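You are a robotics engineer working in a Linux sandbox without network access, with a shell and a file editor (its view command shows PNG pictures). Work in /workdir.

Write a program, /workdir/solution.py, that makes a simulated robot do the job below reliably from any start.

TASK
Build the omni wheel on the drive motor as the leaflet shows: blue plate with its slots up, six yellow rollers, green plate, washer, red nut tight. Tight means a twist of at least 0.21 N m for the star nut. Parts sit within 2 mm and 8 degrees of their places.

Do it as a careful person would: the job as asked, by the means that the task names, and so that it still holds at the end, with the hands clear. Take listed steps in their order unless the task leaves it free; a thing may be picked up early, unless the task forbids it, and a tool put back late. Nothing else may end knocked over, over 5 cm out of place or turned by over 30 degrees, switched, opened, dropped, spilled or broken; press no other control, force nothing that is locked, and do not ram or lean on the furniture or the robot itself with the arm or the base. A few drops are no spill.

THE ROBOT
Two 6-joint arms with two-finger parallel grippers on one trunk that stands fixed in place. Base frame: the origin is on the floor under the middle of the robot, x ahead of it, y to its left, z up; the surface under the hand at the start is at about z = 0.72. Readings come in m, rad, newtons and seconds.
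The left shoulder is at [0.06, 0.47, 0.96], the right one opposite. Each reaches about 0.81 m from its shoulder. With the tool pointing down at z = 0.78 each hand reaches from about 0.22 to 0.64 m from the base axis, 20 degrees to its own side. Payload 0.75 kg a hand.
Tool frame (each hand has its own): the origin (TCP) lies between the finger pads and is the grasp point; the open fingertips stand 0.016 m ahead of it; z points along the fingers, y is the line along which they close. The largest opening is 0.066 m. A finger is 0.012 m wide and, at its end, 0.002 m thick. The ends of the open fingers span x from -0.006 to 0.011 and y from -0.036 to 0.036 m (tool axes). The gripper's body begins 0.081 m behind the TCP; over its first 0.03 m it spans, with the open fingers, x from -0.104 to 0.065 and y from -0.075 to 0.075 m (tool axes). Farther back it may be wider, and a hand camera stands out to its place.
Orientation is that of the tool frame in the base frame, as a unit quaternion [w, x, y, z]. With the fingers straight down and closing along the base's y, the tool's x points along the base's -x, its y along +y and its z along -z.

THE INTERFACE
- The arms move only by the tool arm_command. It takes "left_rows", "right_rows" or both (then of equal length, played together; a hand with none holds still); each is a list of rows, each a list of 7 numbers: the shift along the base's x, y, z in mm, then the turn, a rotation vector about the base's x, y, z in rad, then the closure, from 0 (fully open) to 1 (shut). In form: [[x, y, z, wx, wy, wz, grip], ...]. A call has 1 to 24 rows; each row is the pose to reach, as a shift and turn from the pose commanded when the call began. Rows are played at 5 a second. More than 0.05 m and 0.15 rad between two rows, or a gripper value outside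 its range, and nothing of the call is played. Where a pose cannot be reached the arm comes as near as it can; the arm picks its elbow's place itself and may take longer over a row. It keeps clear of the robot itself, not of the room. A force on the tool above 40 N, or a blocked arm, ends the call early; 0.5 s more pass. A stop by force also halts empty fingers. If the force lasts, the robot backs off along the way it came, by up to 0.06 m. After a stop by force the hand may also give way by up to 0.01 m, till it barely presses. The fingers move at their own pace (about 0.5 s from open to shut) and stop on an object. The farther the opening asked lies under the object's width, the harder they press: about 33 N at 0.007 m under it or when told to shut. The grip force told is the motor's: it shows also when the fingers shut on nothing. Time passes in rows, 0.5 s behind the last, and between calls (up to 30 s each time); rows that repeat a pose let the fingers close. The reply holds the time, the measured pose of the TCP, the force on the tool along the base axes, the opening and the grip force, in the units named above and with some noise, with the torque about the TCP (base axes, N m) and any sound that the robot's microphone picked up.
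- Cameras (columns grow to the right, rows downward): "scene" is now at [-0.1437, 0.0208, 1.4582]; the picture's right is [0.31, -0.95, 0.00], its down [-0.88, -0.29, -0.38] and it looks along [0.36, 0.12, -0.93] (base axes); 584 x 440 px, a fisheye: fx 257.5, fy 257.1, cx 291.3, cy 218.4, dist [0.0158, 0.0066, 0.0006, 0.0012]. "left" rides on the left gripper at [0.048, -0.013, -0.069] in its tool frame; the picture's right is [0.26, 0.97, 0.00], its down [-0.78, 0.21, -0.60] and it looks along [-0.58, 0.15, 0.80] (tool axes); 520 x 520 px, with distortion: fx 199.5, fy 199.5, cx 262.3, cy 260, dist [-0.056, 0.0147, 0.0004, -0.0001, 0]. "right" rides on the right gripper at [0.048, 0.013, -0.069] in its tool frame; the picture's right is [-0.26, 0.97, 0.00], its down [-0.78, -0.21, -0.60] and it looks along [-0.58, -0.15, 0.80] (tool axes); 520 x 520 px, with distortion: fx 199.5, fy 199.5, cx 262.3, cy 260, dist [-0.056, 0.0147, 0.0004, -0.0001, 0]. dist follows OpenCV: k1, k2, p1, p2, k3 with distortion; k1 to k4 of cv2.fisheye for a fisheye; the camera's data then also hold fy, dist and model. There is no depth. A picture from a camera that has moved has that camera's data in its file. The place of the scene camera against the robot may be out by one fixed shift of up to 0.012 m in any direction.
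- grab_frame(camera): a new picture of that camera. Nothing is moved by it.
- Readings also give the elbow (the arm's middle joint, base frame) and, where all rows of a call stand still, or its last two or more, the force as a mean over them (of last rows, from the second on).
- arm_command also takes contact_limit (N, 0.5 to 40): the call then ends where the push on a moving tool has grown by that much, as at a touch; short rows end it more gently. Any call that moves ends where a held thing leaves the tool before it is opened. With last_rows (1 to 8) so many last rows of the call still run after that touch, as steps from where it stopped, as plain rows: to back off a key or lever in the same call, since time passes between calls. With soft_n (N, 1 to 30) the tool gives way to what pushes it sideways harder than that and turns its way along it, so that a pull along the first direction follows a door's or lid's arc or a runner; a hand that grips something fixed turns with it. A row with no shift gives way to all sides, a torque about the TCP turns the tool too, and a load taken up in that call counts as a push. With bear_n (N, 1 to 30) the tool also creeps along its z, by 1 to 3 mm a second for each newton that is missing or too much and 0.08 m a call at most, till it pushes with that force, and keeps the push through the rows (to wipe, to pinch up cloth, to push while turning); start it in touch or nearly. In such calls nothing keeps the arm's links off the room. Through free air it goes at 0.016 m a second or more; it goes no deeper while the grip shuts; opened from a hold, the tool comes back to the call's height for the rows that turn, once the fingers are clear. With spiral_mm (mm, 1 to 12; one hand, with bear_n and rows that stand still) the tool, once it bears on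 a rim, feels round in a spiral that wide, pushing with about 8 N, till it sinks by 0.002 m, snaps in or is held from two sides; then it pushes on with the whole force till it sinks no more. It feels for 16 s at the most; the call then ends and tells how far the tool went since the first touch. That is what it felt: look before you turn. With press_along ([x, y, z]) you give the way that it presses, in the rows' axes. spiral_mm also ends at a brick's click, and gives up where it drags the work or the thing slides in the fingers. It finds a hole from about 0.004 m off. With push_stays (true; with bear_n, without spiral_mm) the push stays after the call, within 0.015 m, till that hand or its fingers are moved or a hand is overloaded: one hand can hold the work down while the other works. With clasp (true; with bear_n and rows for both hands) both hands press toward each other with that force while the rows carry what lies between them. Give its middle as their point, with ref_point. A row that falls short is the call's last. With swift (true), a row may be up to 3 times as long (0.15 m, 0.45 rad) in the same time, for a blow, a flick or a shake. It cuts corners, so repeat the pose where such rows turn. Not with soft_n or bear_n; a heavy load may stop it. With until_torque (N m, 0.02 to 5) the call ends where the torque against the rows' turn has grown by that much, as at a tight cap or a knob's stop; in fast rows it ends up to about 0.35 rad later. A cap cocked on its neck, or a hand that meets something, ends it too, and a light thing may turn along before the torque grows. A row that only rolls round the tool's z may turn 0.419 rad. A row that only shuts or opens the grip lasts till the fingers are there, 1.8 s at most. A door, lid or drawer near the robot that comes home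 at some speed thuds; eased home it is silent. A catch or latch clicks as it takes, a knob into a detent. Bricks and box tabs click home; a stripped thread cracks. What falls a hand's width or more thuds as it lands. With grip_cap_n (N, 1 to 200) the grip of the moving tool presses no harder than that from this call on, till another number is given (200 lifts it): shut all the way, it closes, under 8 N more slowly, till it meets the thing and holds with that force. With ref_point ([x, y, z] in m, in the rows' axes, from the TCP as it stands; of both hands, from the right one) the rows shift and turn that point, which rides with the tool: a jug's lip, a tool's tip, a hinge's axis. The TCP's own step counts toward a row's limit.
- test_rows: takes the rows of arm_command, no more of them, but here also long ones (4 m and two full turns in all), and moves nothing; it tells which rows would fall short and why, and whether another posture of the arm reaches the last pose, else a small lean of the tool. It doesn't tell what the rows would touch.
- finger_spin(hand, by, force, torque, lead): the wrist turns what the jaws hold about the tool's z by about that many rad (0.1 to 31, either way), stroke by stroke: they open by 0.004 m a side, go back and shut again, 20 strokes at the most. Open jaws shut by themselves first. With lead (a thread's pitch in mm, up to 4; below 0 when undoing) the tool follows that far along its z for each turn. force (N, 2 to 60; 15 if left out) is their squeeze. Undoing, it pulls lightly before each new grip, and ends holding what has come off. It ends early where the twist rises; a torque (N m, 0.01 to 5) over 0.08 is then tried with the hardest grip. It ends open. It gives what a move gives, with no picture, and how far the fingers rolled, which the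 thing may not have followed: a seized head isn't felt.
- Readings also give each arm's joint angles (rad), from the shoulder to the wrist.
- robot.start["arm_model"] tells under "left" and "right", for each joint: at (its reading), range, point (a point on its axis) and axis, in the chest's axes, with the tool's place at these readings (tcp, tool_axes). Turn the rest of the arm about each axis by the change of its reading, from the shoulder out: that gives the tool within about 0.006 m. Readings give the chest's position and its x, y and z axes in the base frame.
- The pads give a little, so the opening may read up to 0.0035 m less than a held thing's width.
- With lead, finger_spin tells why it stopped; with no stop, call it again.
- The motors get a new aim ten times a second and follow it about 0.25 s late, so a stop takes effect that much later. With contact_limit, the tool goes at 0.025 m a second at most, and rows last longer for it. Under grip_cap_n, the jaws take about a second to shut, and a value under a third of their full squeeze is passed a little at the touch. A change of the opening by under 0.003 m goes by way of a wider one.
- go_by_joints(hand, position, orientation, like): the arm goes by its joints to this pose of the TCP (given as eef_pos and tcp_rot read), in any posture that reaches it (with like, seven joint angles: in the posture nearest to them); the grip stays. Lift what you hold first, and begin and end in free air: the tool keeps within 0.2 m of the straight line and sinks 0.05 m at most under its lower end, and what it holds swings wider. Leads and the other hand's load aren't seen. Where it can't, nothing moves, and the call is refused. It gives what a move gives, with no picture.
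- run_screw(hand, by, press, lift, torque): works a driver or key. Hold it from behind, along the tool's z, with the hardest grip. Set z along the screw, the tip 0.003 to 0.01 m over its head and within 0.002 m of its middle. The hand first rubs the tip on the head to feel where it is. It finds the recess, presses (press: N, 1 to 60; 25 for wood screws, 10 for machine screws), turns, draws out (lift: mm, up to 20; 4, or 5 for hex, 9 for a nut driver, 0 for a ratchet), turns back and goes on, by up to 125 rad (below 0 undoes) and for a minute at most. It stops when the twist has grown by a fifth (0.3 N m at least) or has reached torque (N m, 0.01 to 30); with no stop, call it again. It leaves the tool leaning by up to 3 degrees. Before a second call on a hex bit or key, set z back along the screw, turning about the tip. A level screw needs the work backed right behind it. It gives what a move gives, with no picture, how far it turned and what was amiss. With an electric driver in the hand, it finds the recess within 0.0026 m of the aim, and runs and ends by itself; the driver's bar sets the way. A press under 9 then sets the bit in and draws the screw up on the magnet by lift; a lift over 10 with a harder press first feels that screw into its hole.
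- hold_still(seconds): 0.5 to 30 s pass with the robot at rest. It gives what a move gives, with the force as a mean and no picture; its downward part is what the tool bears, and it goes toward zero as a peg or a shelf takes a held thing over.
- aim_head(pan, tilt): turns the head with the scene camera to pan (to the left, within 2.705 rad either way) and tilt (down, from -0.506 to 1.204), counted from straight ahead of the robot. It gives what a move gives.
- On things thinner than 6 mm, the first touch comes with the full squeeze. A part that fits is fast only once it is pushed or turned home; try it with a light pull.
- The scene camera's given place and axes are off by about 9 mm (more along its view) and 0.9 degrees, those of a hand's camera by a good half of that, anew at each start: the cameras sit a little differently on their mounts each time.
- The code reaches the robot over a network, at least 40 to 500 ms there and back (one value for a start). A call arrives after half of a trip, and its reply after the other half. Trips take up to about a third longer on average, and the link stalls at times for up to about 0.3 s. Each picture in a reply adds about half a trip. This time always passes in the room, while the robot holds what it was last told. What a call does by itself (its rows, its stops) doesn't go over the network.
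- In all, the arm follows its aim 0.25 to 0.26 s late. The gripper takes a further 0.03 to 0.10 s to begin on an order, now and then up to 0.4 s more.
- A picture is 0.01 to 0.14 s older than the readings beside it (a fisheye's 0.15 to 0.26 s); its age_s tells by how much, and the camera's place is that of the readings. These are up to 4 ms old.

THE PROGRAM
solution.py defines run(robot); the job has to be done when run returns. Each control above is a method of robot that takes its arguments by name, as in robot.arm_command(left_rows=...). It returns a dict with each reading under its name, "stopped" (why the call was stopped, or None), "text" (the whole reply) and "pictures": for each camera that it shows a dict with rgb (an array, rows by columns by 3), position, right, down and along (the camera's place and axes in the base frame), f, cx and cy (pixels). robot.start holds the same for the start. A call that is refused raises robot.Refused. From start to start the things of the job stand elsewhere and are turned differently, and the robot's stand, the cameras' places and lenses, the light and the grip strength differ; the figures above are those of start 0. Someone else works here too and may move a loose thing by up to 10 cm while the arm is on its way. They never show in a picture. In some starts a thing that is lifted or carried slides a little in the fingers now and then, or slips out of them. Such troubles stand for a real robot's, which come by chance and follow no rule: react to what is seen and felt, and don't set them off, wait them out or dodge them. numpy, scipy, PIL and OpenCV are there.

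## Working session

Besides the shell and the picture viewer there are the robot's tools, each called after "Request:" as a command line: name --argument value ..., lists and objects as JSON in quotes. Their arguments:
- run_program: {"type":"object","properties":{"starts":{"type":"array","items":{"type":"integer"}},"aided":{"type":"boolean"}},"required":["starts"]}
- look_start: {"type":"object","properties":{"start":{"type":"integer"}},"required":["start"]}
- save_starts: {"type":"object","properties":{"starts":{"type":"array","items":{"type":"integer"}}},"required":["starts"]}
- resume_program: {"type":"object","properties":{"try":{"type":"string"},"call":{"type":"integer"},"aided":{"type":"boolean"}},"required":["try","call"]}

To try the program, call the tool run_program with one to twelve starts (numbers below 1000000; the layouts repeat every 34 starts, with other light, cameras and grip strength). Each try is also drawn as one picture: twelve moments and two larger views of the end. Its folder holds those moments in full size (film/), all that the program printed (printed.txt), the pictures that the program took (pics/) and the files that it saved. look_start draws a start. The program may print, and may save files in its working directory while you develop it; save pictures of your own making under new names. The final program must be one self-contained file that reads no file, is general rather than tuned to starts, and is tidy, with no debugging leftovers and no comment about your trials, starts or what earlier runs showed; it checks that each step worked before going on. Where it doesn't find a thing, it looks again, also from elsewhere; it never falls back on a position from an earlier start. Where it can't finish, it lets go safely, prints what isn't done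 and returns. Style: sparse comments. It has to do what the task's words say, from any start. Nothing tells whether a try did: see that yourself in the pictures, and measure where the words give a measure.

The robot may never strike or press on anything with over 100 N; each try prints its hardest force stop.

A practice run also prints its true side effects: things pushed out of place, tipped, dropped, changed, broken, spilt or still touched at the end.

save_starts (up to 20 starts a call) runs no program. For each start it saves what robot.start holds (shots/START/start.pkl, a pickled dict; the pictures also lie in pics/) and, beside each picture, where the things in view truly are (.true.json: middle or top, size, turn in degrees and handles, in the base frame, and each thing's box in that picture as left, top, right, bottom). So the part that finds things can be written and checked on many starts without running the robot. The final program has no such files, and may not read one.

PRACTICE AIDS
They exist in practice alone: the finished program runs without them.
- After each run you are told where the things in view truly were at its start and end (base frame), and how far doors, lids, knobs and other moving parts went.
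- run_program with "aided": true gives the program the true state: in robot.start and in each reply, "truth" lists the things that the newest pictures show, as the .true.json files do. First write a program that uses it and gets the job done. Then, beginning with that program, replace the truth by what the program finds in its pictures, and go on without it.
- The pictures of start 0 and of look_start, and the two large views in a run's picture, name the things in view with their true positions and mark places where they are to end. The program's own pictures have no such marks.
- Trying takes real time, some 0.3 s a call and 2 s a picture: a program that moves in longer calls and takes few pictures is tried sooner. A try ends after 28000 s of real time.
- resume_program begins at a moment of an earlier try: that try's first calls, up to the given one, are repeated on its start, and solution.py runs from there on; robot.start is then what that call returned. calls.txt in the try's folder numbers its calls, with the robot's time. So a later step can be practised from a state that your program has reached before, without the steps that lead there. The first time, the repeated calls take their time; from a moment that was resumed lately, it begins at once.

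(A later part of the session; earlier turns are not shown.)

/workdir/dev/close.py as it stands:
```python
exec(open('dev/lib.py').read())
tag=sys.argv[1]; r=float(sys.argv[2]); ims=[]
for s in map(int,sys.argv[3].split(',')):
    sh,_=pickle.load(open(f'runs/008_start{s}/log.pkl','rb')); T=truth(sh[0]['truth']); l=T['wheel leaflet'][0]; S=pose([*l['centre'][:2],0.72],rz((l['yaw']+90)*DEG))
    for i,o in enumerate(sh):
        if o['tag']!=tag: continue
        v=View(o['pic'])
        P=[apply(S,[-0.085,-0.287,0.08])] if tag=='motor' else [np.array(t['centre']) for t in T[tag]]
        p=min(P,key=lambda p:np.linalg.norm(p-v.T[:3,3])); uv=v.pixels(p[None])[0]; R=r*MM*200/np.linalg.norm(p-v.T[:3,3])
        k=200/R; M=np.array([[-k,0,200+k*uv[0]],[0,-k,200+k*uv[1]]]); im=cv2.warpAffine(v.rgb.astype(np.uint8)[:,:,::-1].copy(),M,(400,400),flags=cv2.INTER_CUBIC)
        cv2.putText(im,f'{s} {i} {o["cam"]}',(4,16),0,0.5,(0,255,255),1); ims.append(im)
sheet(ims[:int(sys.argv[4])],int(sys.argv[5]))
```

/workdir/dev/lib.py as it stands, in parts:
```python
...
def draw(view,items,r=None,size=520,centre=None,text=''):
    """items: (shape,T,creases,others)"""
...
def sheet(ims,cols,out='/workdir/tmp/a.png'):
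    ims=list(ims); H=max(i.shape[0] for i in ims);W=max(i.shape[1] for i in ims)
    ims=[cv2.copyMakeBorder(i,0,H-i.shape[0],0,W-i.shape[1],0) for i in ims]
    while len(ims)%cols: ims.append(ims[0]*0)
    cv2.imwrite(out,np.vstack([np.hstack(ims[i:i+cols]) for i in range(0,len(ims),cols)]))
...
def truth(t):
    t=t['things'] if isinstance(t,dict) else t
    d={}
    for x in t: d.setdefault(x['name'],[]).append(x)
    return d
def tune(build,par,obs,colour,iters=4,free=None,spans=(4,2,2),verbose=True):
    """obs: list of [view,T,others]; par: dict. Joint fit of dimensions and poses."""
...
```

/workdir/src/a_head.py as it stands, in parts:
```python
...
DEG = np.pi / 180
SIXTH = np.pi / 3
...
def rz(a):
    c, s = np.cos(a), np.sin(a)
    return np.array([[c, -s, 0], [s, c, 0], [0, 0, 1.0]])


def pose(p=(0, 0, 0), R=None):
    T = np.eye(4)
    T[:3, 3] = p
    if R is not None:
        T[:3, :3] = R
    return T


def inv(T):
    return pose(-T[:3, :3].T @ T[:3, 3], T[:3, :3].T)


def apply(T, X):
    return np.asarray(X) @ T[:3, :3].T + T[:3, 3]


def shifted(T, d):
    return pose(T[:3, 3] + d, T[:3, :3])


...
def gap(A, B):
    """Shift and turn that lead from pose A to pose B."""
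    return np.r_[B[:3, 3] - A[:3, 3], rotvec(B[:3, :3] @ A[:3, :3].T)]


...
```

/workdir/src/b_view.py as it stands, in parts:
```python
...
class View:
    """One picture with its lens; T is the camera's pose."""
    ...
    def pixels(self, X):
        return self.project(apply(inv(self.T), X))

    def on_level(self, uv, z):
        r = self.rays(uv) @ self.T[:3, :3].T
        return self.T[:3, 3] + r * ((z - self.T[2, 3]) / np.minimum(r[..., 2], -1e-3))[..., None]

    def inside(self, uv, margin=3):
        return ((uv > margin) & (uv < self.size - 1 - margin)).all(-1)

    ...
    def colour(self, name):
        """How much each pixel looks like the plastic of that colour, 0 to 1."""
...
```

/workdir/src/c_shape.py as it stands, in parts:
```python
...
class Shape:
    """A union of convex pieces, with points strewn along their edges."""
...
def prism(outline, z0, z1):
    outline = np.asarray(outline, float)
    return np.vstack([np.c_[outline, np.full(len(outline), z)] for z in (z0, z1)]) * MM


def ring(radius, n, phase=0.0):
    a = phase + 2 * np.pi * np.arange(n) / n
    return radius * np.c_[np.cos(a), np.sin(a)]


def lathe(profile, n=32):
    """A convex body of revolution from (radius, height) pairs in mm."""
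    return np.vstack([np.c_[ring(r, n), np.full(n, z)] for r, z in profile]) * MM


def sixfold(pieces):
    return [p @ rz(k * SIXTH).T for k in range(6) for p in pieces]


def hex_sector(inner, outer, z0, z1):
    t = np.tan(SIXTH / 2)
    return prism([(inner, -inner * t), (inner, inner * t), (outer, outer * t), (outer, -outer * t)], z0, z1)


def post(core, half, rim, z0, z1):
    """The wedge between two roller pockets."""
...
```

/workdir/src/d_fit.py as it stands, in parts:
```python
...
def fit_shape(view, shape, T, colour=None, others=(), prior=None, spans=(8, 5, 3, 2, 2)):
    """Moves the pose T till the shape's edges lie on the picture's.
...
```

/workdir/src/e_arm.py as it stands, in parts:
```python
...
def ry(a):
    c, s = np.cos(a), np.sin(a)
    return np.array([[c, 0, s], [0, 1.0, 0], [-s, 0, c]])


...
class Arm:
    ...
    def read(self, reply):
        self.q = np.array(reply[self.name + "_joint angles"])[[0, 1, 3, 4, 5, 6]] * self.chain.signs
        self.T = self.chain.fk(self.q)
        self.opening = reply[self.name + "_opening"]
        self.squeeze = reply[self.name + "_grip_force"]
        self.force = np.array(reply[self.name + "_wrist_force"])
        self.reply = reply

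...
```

View /workdir/tmp/a.png

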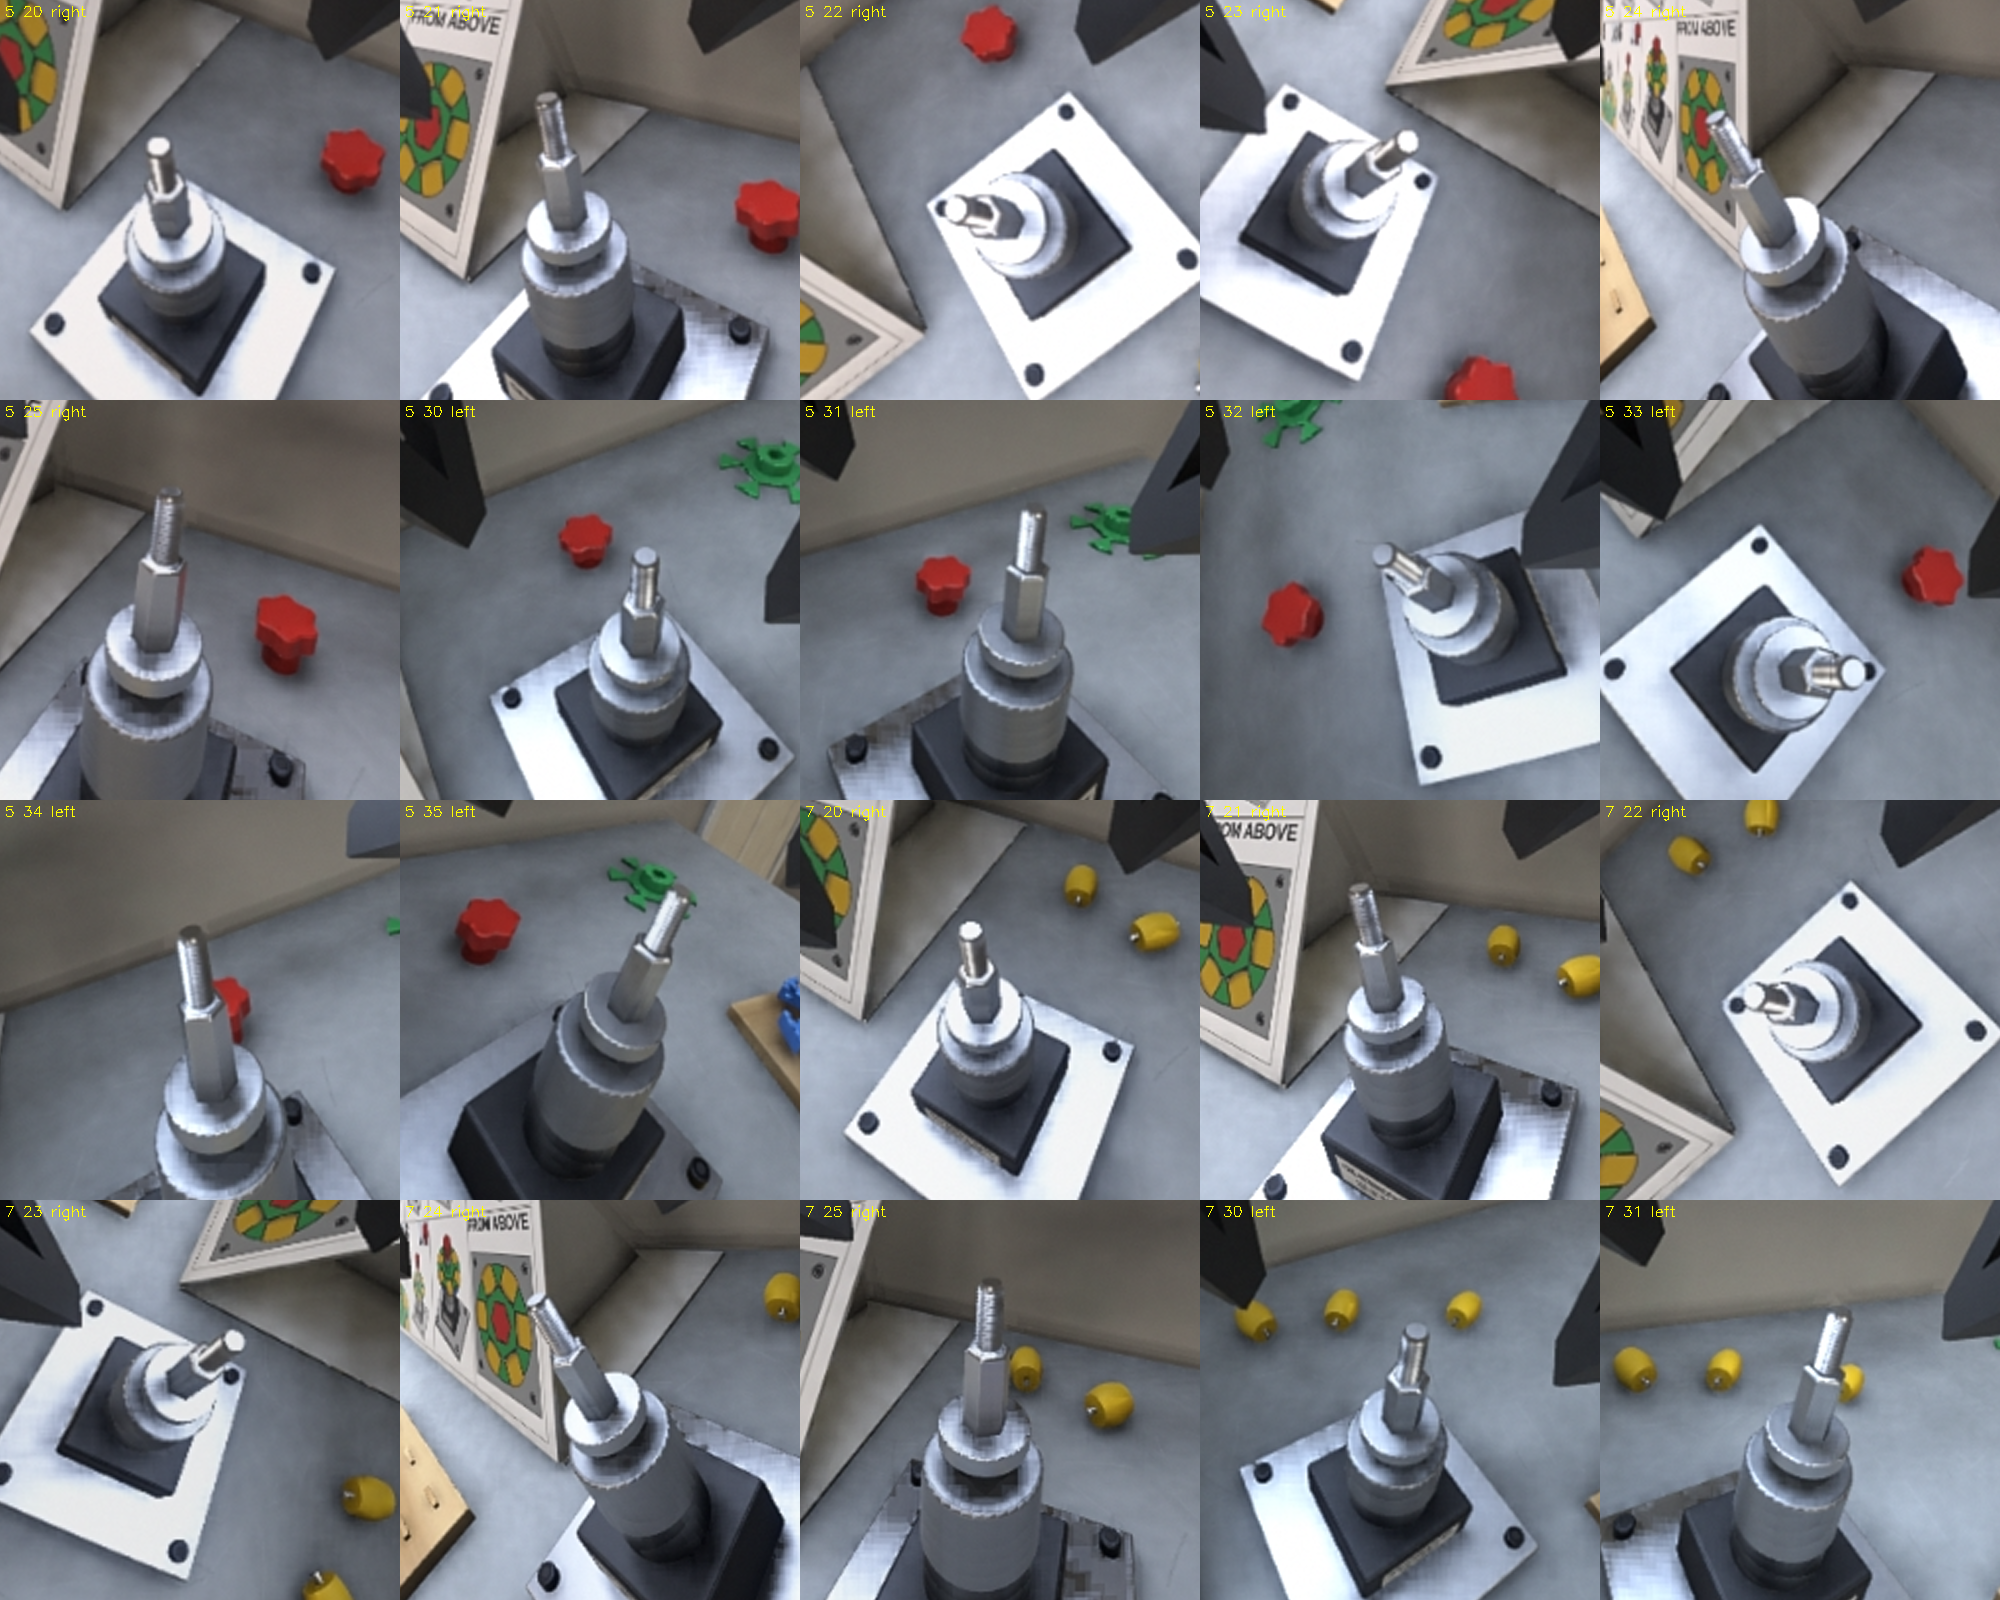

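```bash
cd /workdir && python3 dev/close.py "cover plate" 50 7,20 5 5 && cp tmp/a.png tmp/p1.png; python3 dev/close.py "thick washer" 26 7,20 5 5 && cp tmp/a.png tmp/p2.png; python3 dev/close.py "star nut" 28 7,20 5 5 && cp tmp/a.png tmp/p3.png;  python3 dev/close.py "wheel roller" 26 20 10 5; python3 - <<'E'
import cv2,numpy as np
I=[cv2.imread(f'/workdir/tmp/{n}.png') for n in('p1','p2','p3','a')]; cv2.imwrite('/workdir/tmp/a.png',cv2.resize(np.vstack(I),None,fx=0.85,fy=0.85,interpolation=cv2.INTER_AREA))
E
```

```text
(no output)
```

View /workdir/tmp/a.png

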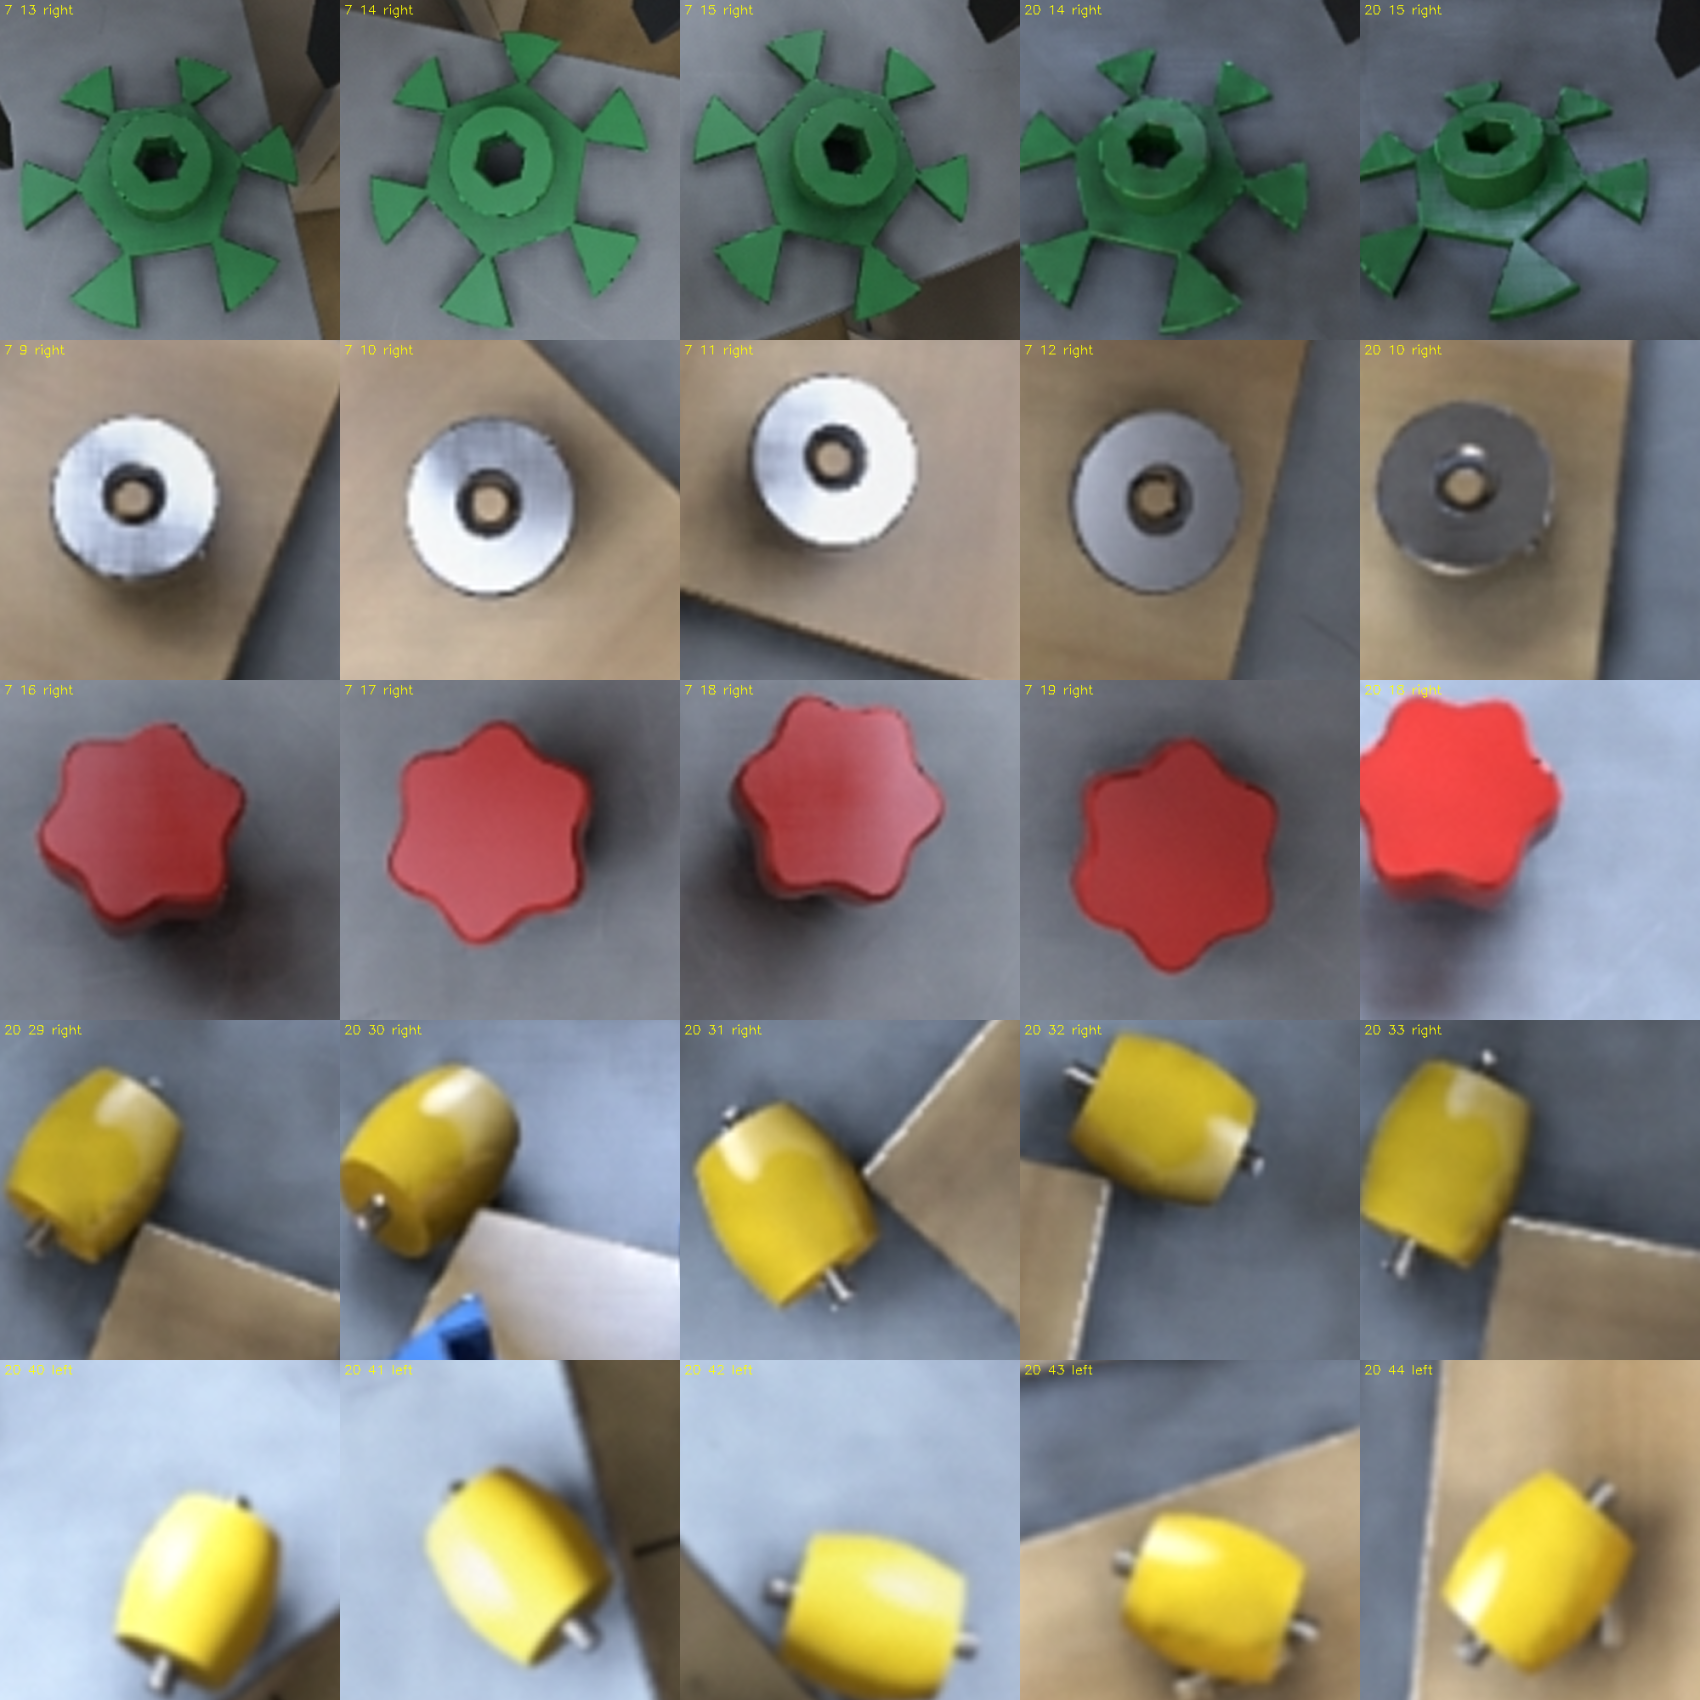

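```bash
cd /workdir && cat > dev/parts.py <<'E'
def mk_blue(core=22.56,half=11.9,rim=42.5,bore=6.6,h=8.85): return Shape(sixfold([hex_sector(bore,core,-h,0),post(core,half,rim,-h,0)]))
def mk_green(core=22.56,half=11.9,rim=42.5,h=3.5,hub=12,top=16): return Shape([prism(ring(core/np.cos(SIXTH/2),6,SIXTH/2),0,h),lathe([(hub,0),(hub,top)],24)]+sixfold([post(core,half,rim,0,h)]))
def mk_nut(r=14.8,a=1.5,z0=13,top=25,stem=8,ch=1.0):
    t=np.linspace(-0.5,0.5,11)*SIXTH; o=lambda d:np.vstack([(r-d+a*np.cos(6*t))[:,None]*np.c_[np.cos(t),np.sin(t)],[0,0]])
    return Shape(sixfold([np.vstack([prism(o(0),z0,top-ch),prism(o(ch),top,top)])])+[lathe([(stem,0),(stem,z0+1)],24)])
def mk_roller(mid=10.5,end=8,half=11):
    return Shape([lathe([(mid-(mid-end)*s*s,half*s) for s in np.linspace(-1,1,9)],32)@ry(np.pi/2).T])
E
cat > tmp/t.py <<'E'
exec(open('dev/lib.py').read()); exec(open('dev/parts.py').read())
K={'slotted plate':(mk_blue(),'blue',0.005),'cover plate':(mk_green(),'green',-0.008),'star nut':(mk_nut(),'red',-0.012),'wheel roller':(mk_roller(),'yellow',0.0005)}
out={}
for s in(5,7,20,28):
    sh,model=pickle.load(open(f'runs/008_start{s}/log.pkl','rb')); T=truth(sh[0]['truth']); obs=[]
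    for i,o in enumerate(sh):
        if o['cam']=='scene': continue
        v=View(o['pic'])
        for name,(S,col,dz) in K.items():
            n,lab,st,cen=cv2.connectedComponentsWithStats((v.colour(col)>0.5).astype(np.uint8))
            for k,t in enumerate(T.get(name,[])):
                P=pose(np.array(t['centre'])+[0,0,dz],rz(t['yaw']*DEG)); c=apply(inv(v.T),P[:3,3]); uv=v.pixels(np.array([t['centre']]))[0]
                if c[2]<0.03 or np.linalg.norm(c)>0.26 or not v.inside(uv,25) or n<2: continue
                j=1+np.argmin(np.linalg.norm(cen[1:]-uv,axis=1)+1e3*(st[1:,4]<100))
                if np.linalg.norm(cen[j]-uv)>35: continue
                ys,xs=np.nonzero(lab==j); G=v.on_level(np.c_[xs,ys].astype(float),t['centre'][2]); g=(G.max(0)+G.min(0))/2
                T0=inv(v.T)@shifted(P,(g-t['centre'])*[1,1,0])
                f=fit_shape(v,S,T0,col,prior=(T0,np.diag([1/0.01**2]*3+[1/0.04**2]*3)),spans=(10,6,4,3,2,2))
                if f.share>0.55: obs.append(dict(i=i,cam=o['cam'],name=name,k=k,P=P,f=f,q=o['q'],M=inv(o['T'])@v.T,C=v.T,share=f.share))
    out[s]=obs; print(s,{n:(sum(o['name']==n for o in obs),np.round(np.mean([o['share'] for o in obs if o['name']==n]),2)) for n in K})
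pickle.dump(out,open('tmp/obs8.pkl','wb'))
E
time python3 tmp/t.py
cat > tmp/t2.py <<'E'
exec(open('dev/lib.py').read()); exec(open('dev/parts.py').read())
from scipy.optimize import least_squares
np.set_printoptions(precision=1)
out=pickle.load(open('tmp/obs8.pkl','rb'))
for s,obs in out.items():
    sh,model=pickle.load(open(f'runs/008_start{s}/log.pkl','rb'))
    for name in('cover plate','star nut','wheel roller'):
        e=np.array([gap(o['C']@o['f'].T,o['P']) for o in obs if o['name']==name]); print(s,name,e.mean(0)*1e3)
SH={s:pickle.load(open(f'runs/008_start{s}/log.pkl','rb'))[0] for s in out}
def get(name,far): return [[View(SH[s][o['i']]['pic']),o['f'].T] for s in out for o in out[s] if o['name']==name and np.linalg.norm(o['f'].T[:3,3])<far]
o=get('cover plate',0.2); print(len(o)); p=tune(mk_green,dict(core=22.56,half=11.9,h=3.5),o,'green',iters=3)
S=mk_green(**p); ims=[draw(v,[(S,T)],size=400) for v,T in o[:5]]
o=get('star nut',0.24); print(len(o)); p=tune(mk_nut,dict(a=1.5,z0=13,top=25,stem=8),o,'red',iters=4)
S=mk_nut(**p); ims+=[draw(v,[(S,T)],size=400) for v,T in o[::max(1,len(o)//5)][:5]]
o=get('wheel roller',0.16)[:30]; print(len(o)); p=tune(mk_roller,dict(end=8,half=11),o,'yellow',iters=3)
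S=mk_roller(**p); ims+=[draw(v,[(S,T)],size=400) for v,T in o[::6][:5]]
sheet(ims,5)
E
time python3 tmp/t2.py
```

```text
5 {'slotted plate': (6, np.float64(0.85)), 'cover plate': (6, np.float64(0.89)), 'star nut': (5, np.float64(0.8)), 'wheel roller': (42, np.float64(0.88))}
7 {'slotted plate': (9, np.float64(0.82)), 'cover plate': (4, np.float64(0.85)), 'star nut': (14, np.float64(0.92)), 'wheel roller': (29, np.float64(0.94))}
20 {'slotted plate': (11, np.float64(0.84)), 'cover plate': (12, np.float64(0.78)), 'star nut': (11, np.float64(0.85)), 'wheel roller': (61, np.float64(0.82))}
28 {'slotted plate': (5, np.float64(0.79)), 'cover plate': (7, np.float64(0.86)), 'star nut': (5, np.float64(0.97)), 'wheel roller': (25, np.float64(0.88))}
5 cover plate [-2.4 -1.8  1.3 -0.9 11.1 50.5]
5 star nut [ -2.   -4.9   3.7  -3.8 -10.2  30.1]
5 wheel roller [  0.8  -2.5   2.5   5.4  -3.4 -11.8]
7 cover plate [ -1.8  -4.6   6.1   3.2   2.2 -42.6]
7 star nut [ -4.5  -3.1   9.4   4.7  17.3 -34. ]
7 wheel roller [ 0.7 -3.7 -0.1 -5.1  6.  31.1]
20 cover plate [  0.3  -7.8  -4.4 -12.3  19.3   5.1]
20 star nut [  3.6 -10.8  -0.7  -3.1   8.1   0.1]
20 wheel roller [ 3.2 -5.3  0.   0.7  5.5  6. ]
28 cover plate [ -3.4  -6.5  12.9  56.9  32.6 -25.8]
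28 star nut [ -6.1  -3.8  10.8  16.9  26.4 -24.8]
28 wheel roller [ -0.8  -0.6   8.4   1.6   0.6 -10.2]
16
[0.9 0.2] {'core': 22.65, 'half': 11.86, 'h': 3.54}
[0.9 0.2] {'core': 22.68, 'half': 11.82, 'h': 3.52}
[0.9 0.2] {'core': 22.69, 'half': 11.8, 'h': 3.5}
29
[0.9 0.2] {'a': 1.48, 'z0': 13.9, 'top': 24.94, 'stem': 8.95}
[1.  0.2] {'a': 1.49, 'z0': 14.49, 'top': 25.07, 'stem': 9.61}
[1.  0.2] {'a': 1.5, 'z0': 14.71, 'top': 25.05, 'stem': 9.75}
[1.  0.2] {'a': 1.5, 'z0': 14.78, 'top': 25.06, 'stem': 9.79}
30
[0.9 0.1] {'end': 8.22, 'half': 11.19}
[0.9 0.1] {'end': 8.2, 'half': 11.18}
[0.9 0.1] {'end': 8.2, 'half': 11.18}
real	0m39.569s
user	0m37.051s
sys	0m1.278s

real	0m57.526s
user	0m58.326s
sys	0m1.411s
```

View /workdir/tmp/a.png

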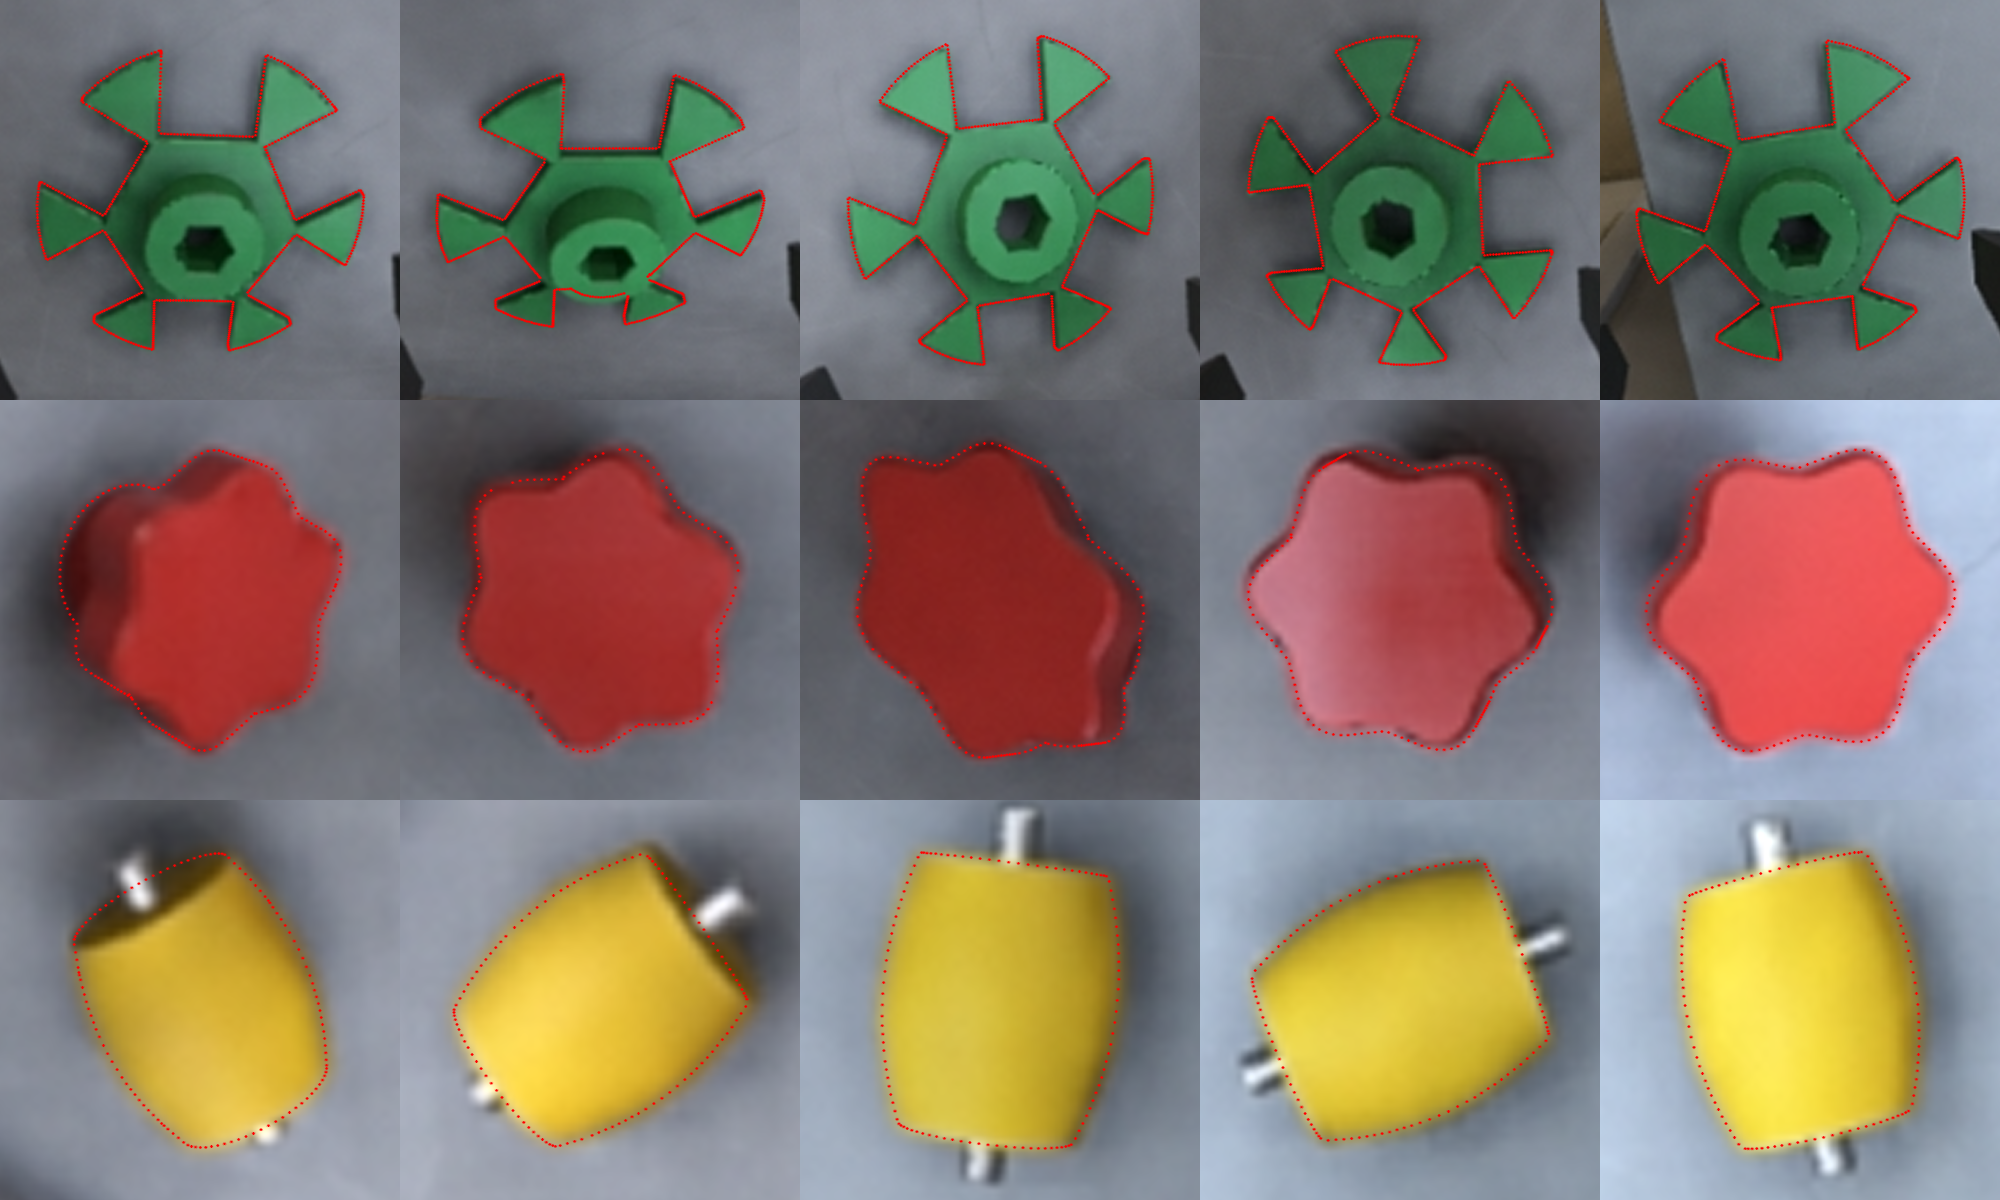

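```bash
cd /workdir; ls; ls src dev tmp | head -100; wc -l src/* dev/*
```

```text
__pycache__
dev
pics
runs
shots
solution.py
src
start0
tmp
dev:
cam.py
close.py
exp008.py
fake.py
lib.py
mk.sh
parts.py
xl.py
xlib.py

src:
a_head.py
b_view.py
c_shape.py
d_fit.py
e_arm.py
f_room.py

tmp:
D.npy
RR0.npy
RR12.npy
a.png
b.png
blue.pkl
blue2.pkl
cal.pkl
crop.py
e.py
log.pkl
log.txt
m.py
m0.png
m1.png
m2.png
mont.py
o.py
obs8.pkl
p1.png
p2.png
p3.png
t.py
t2.py
   79 src/a_head.py
   98 src/b_view.py
   79 src/c_shape.py
  109 src/d_fit.py
  180 src/e_arm.py
  103 src/f_room.py
   39 dev/cam.py
   12 dev/close.py
   52 dev/exp008.py
   24 dev/fake.py
   57 dev/lib.py
    1 dev/mk.sh
    7 dev/parts.py
   18 dev/xl.py
   36 dev/xlib.py
  894 total
```

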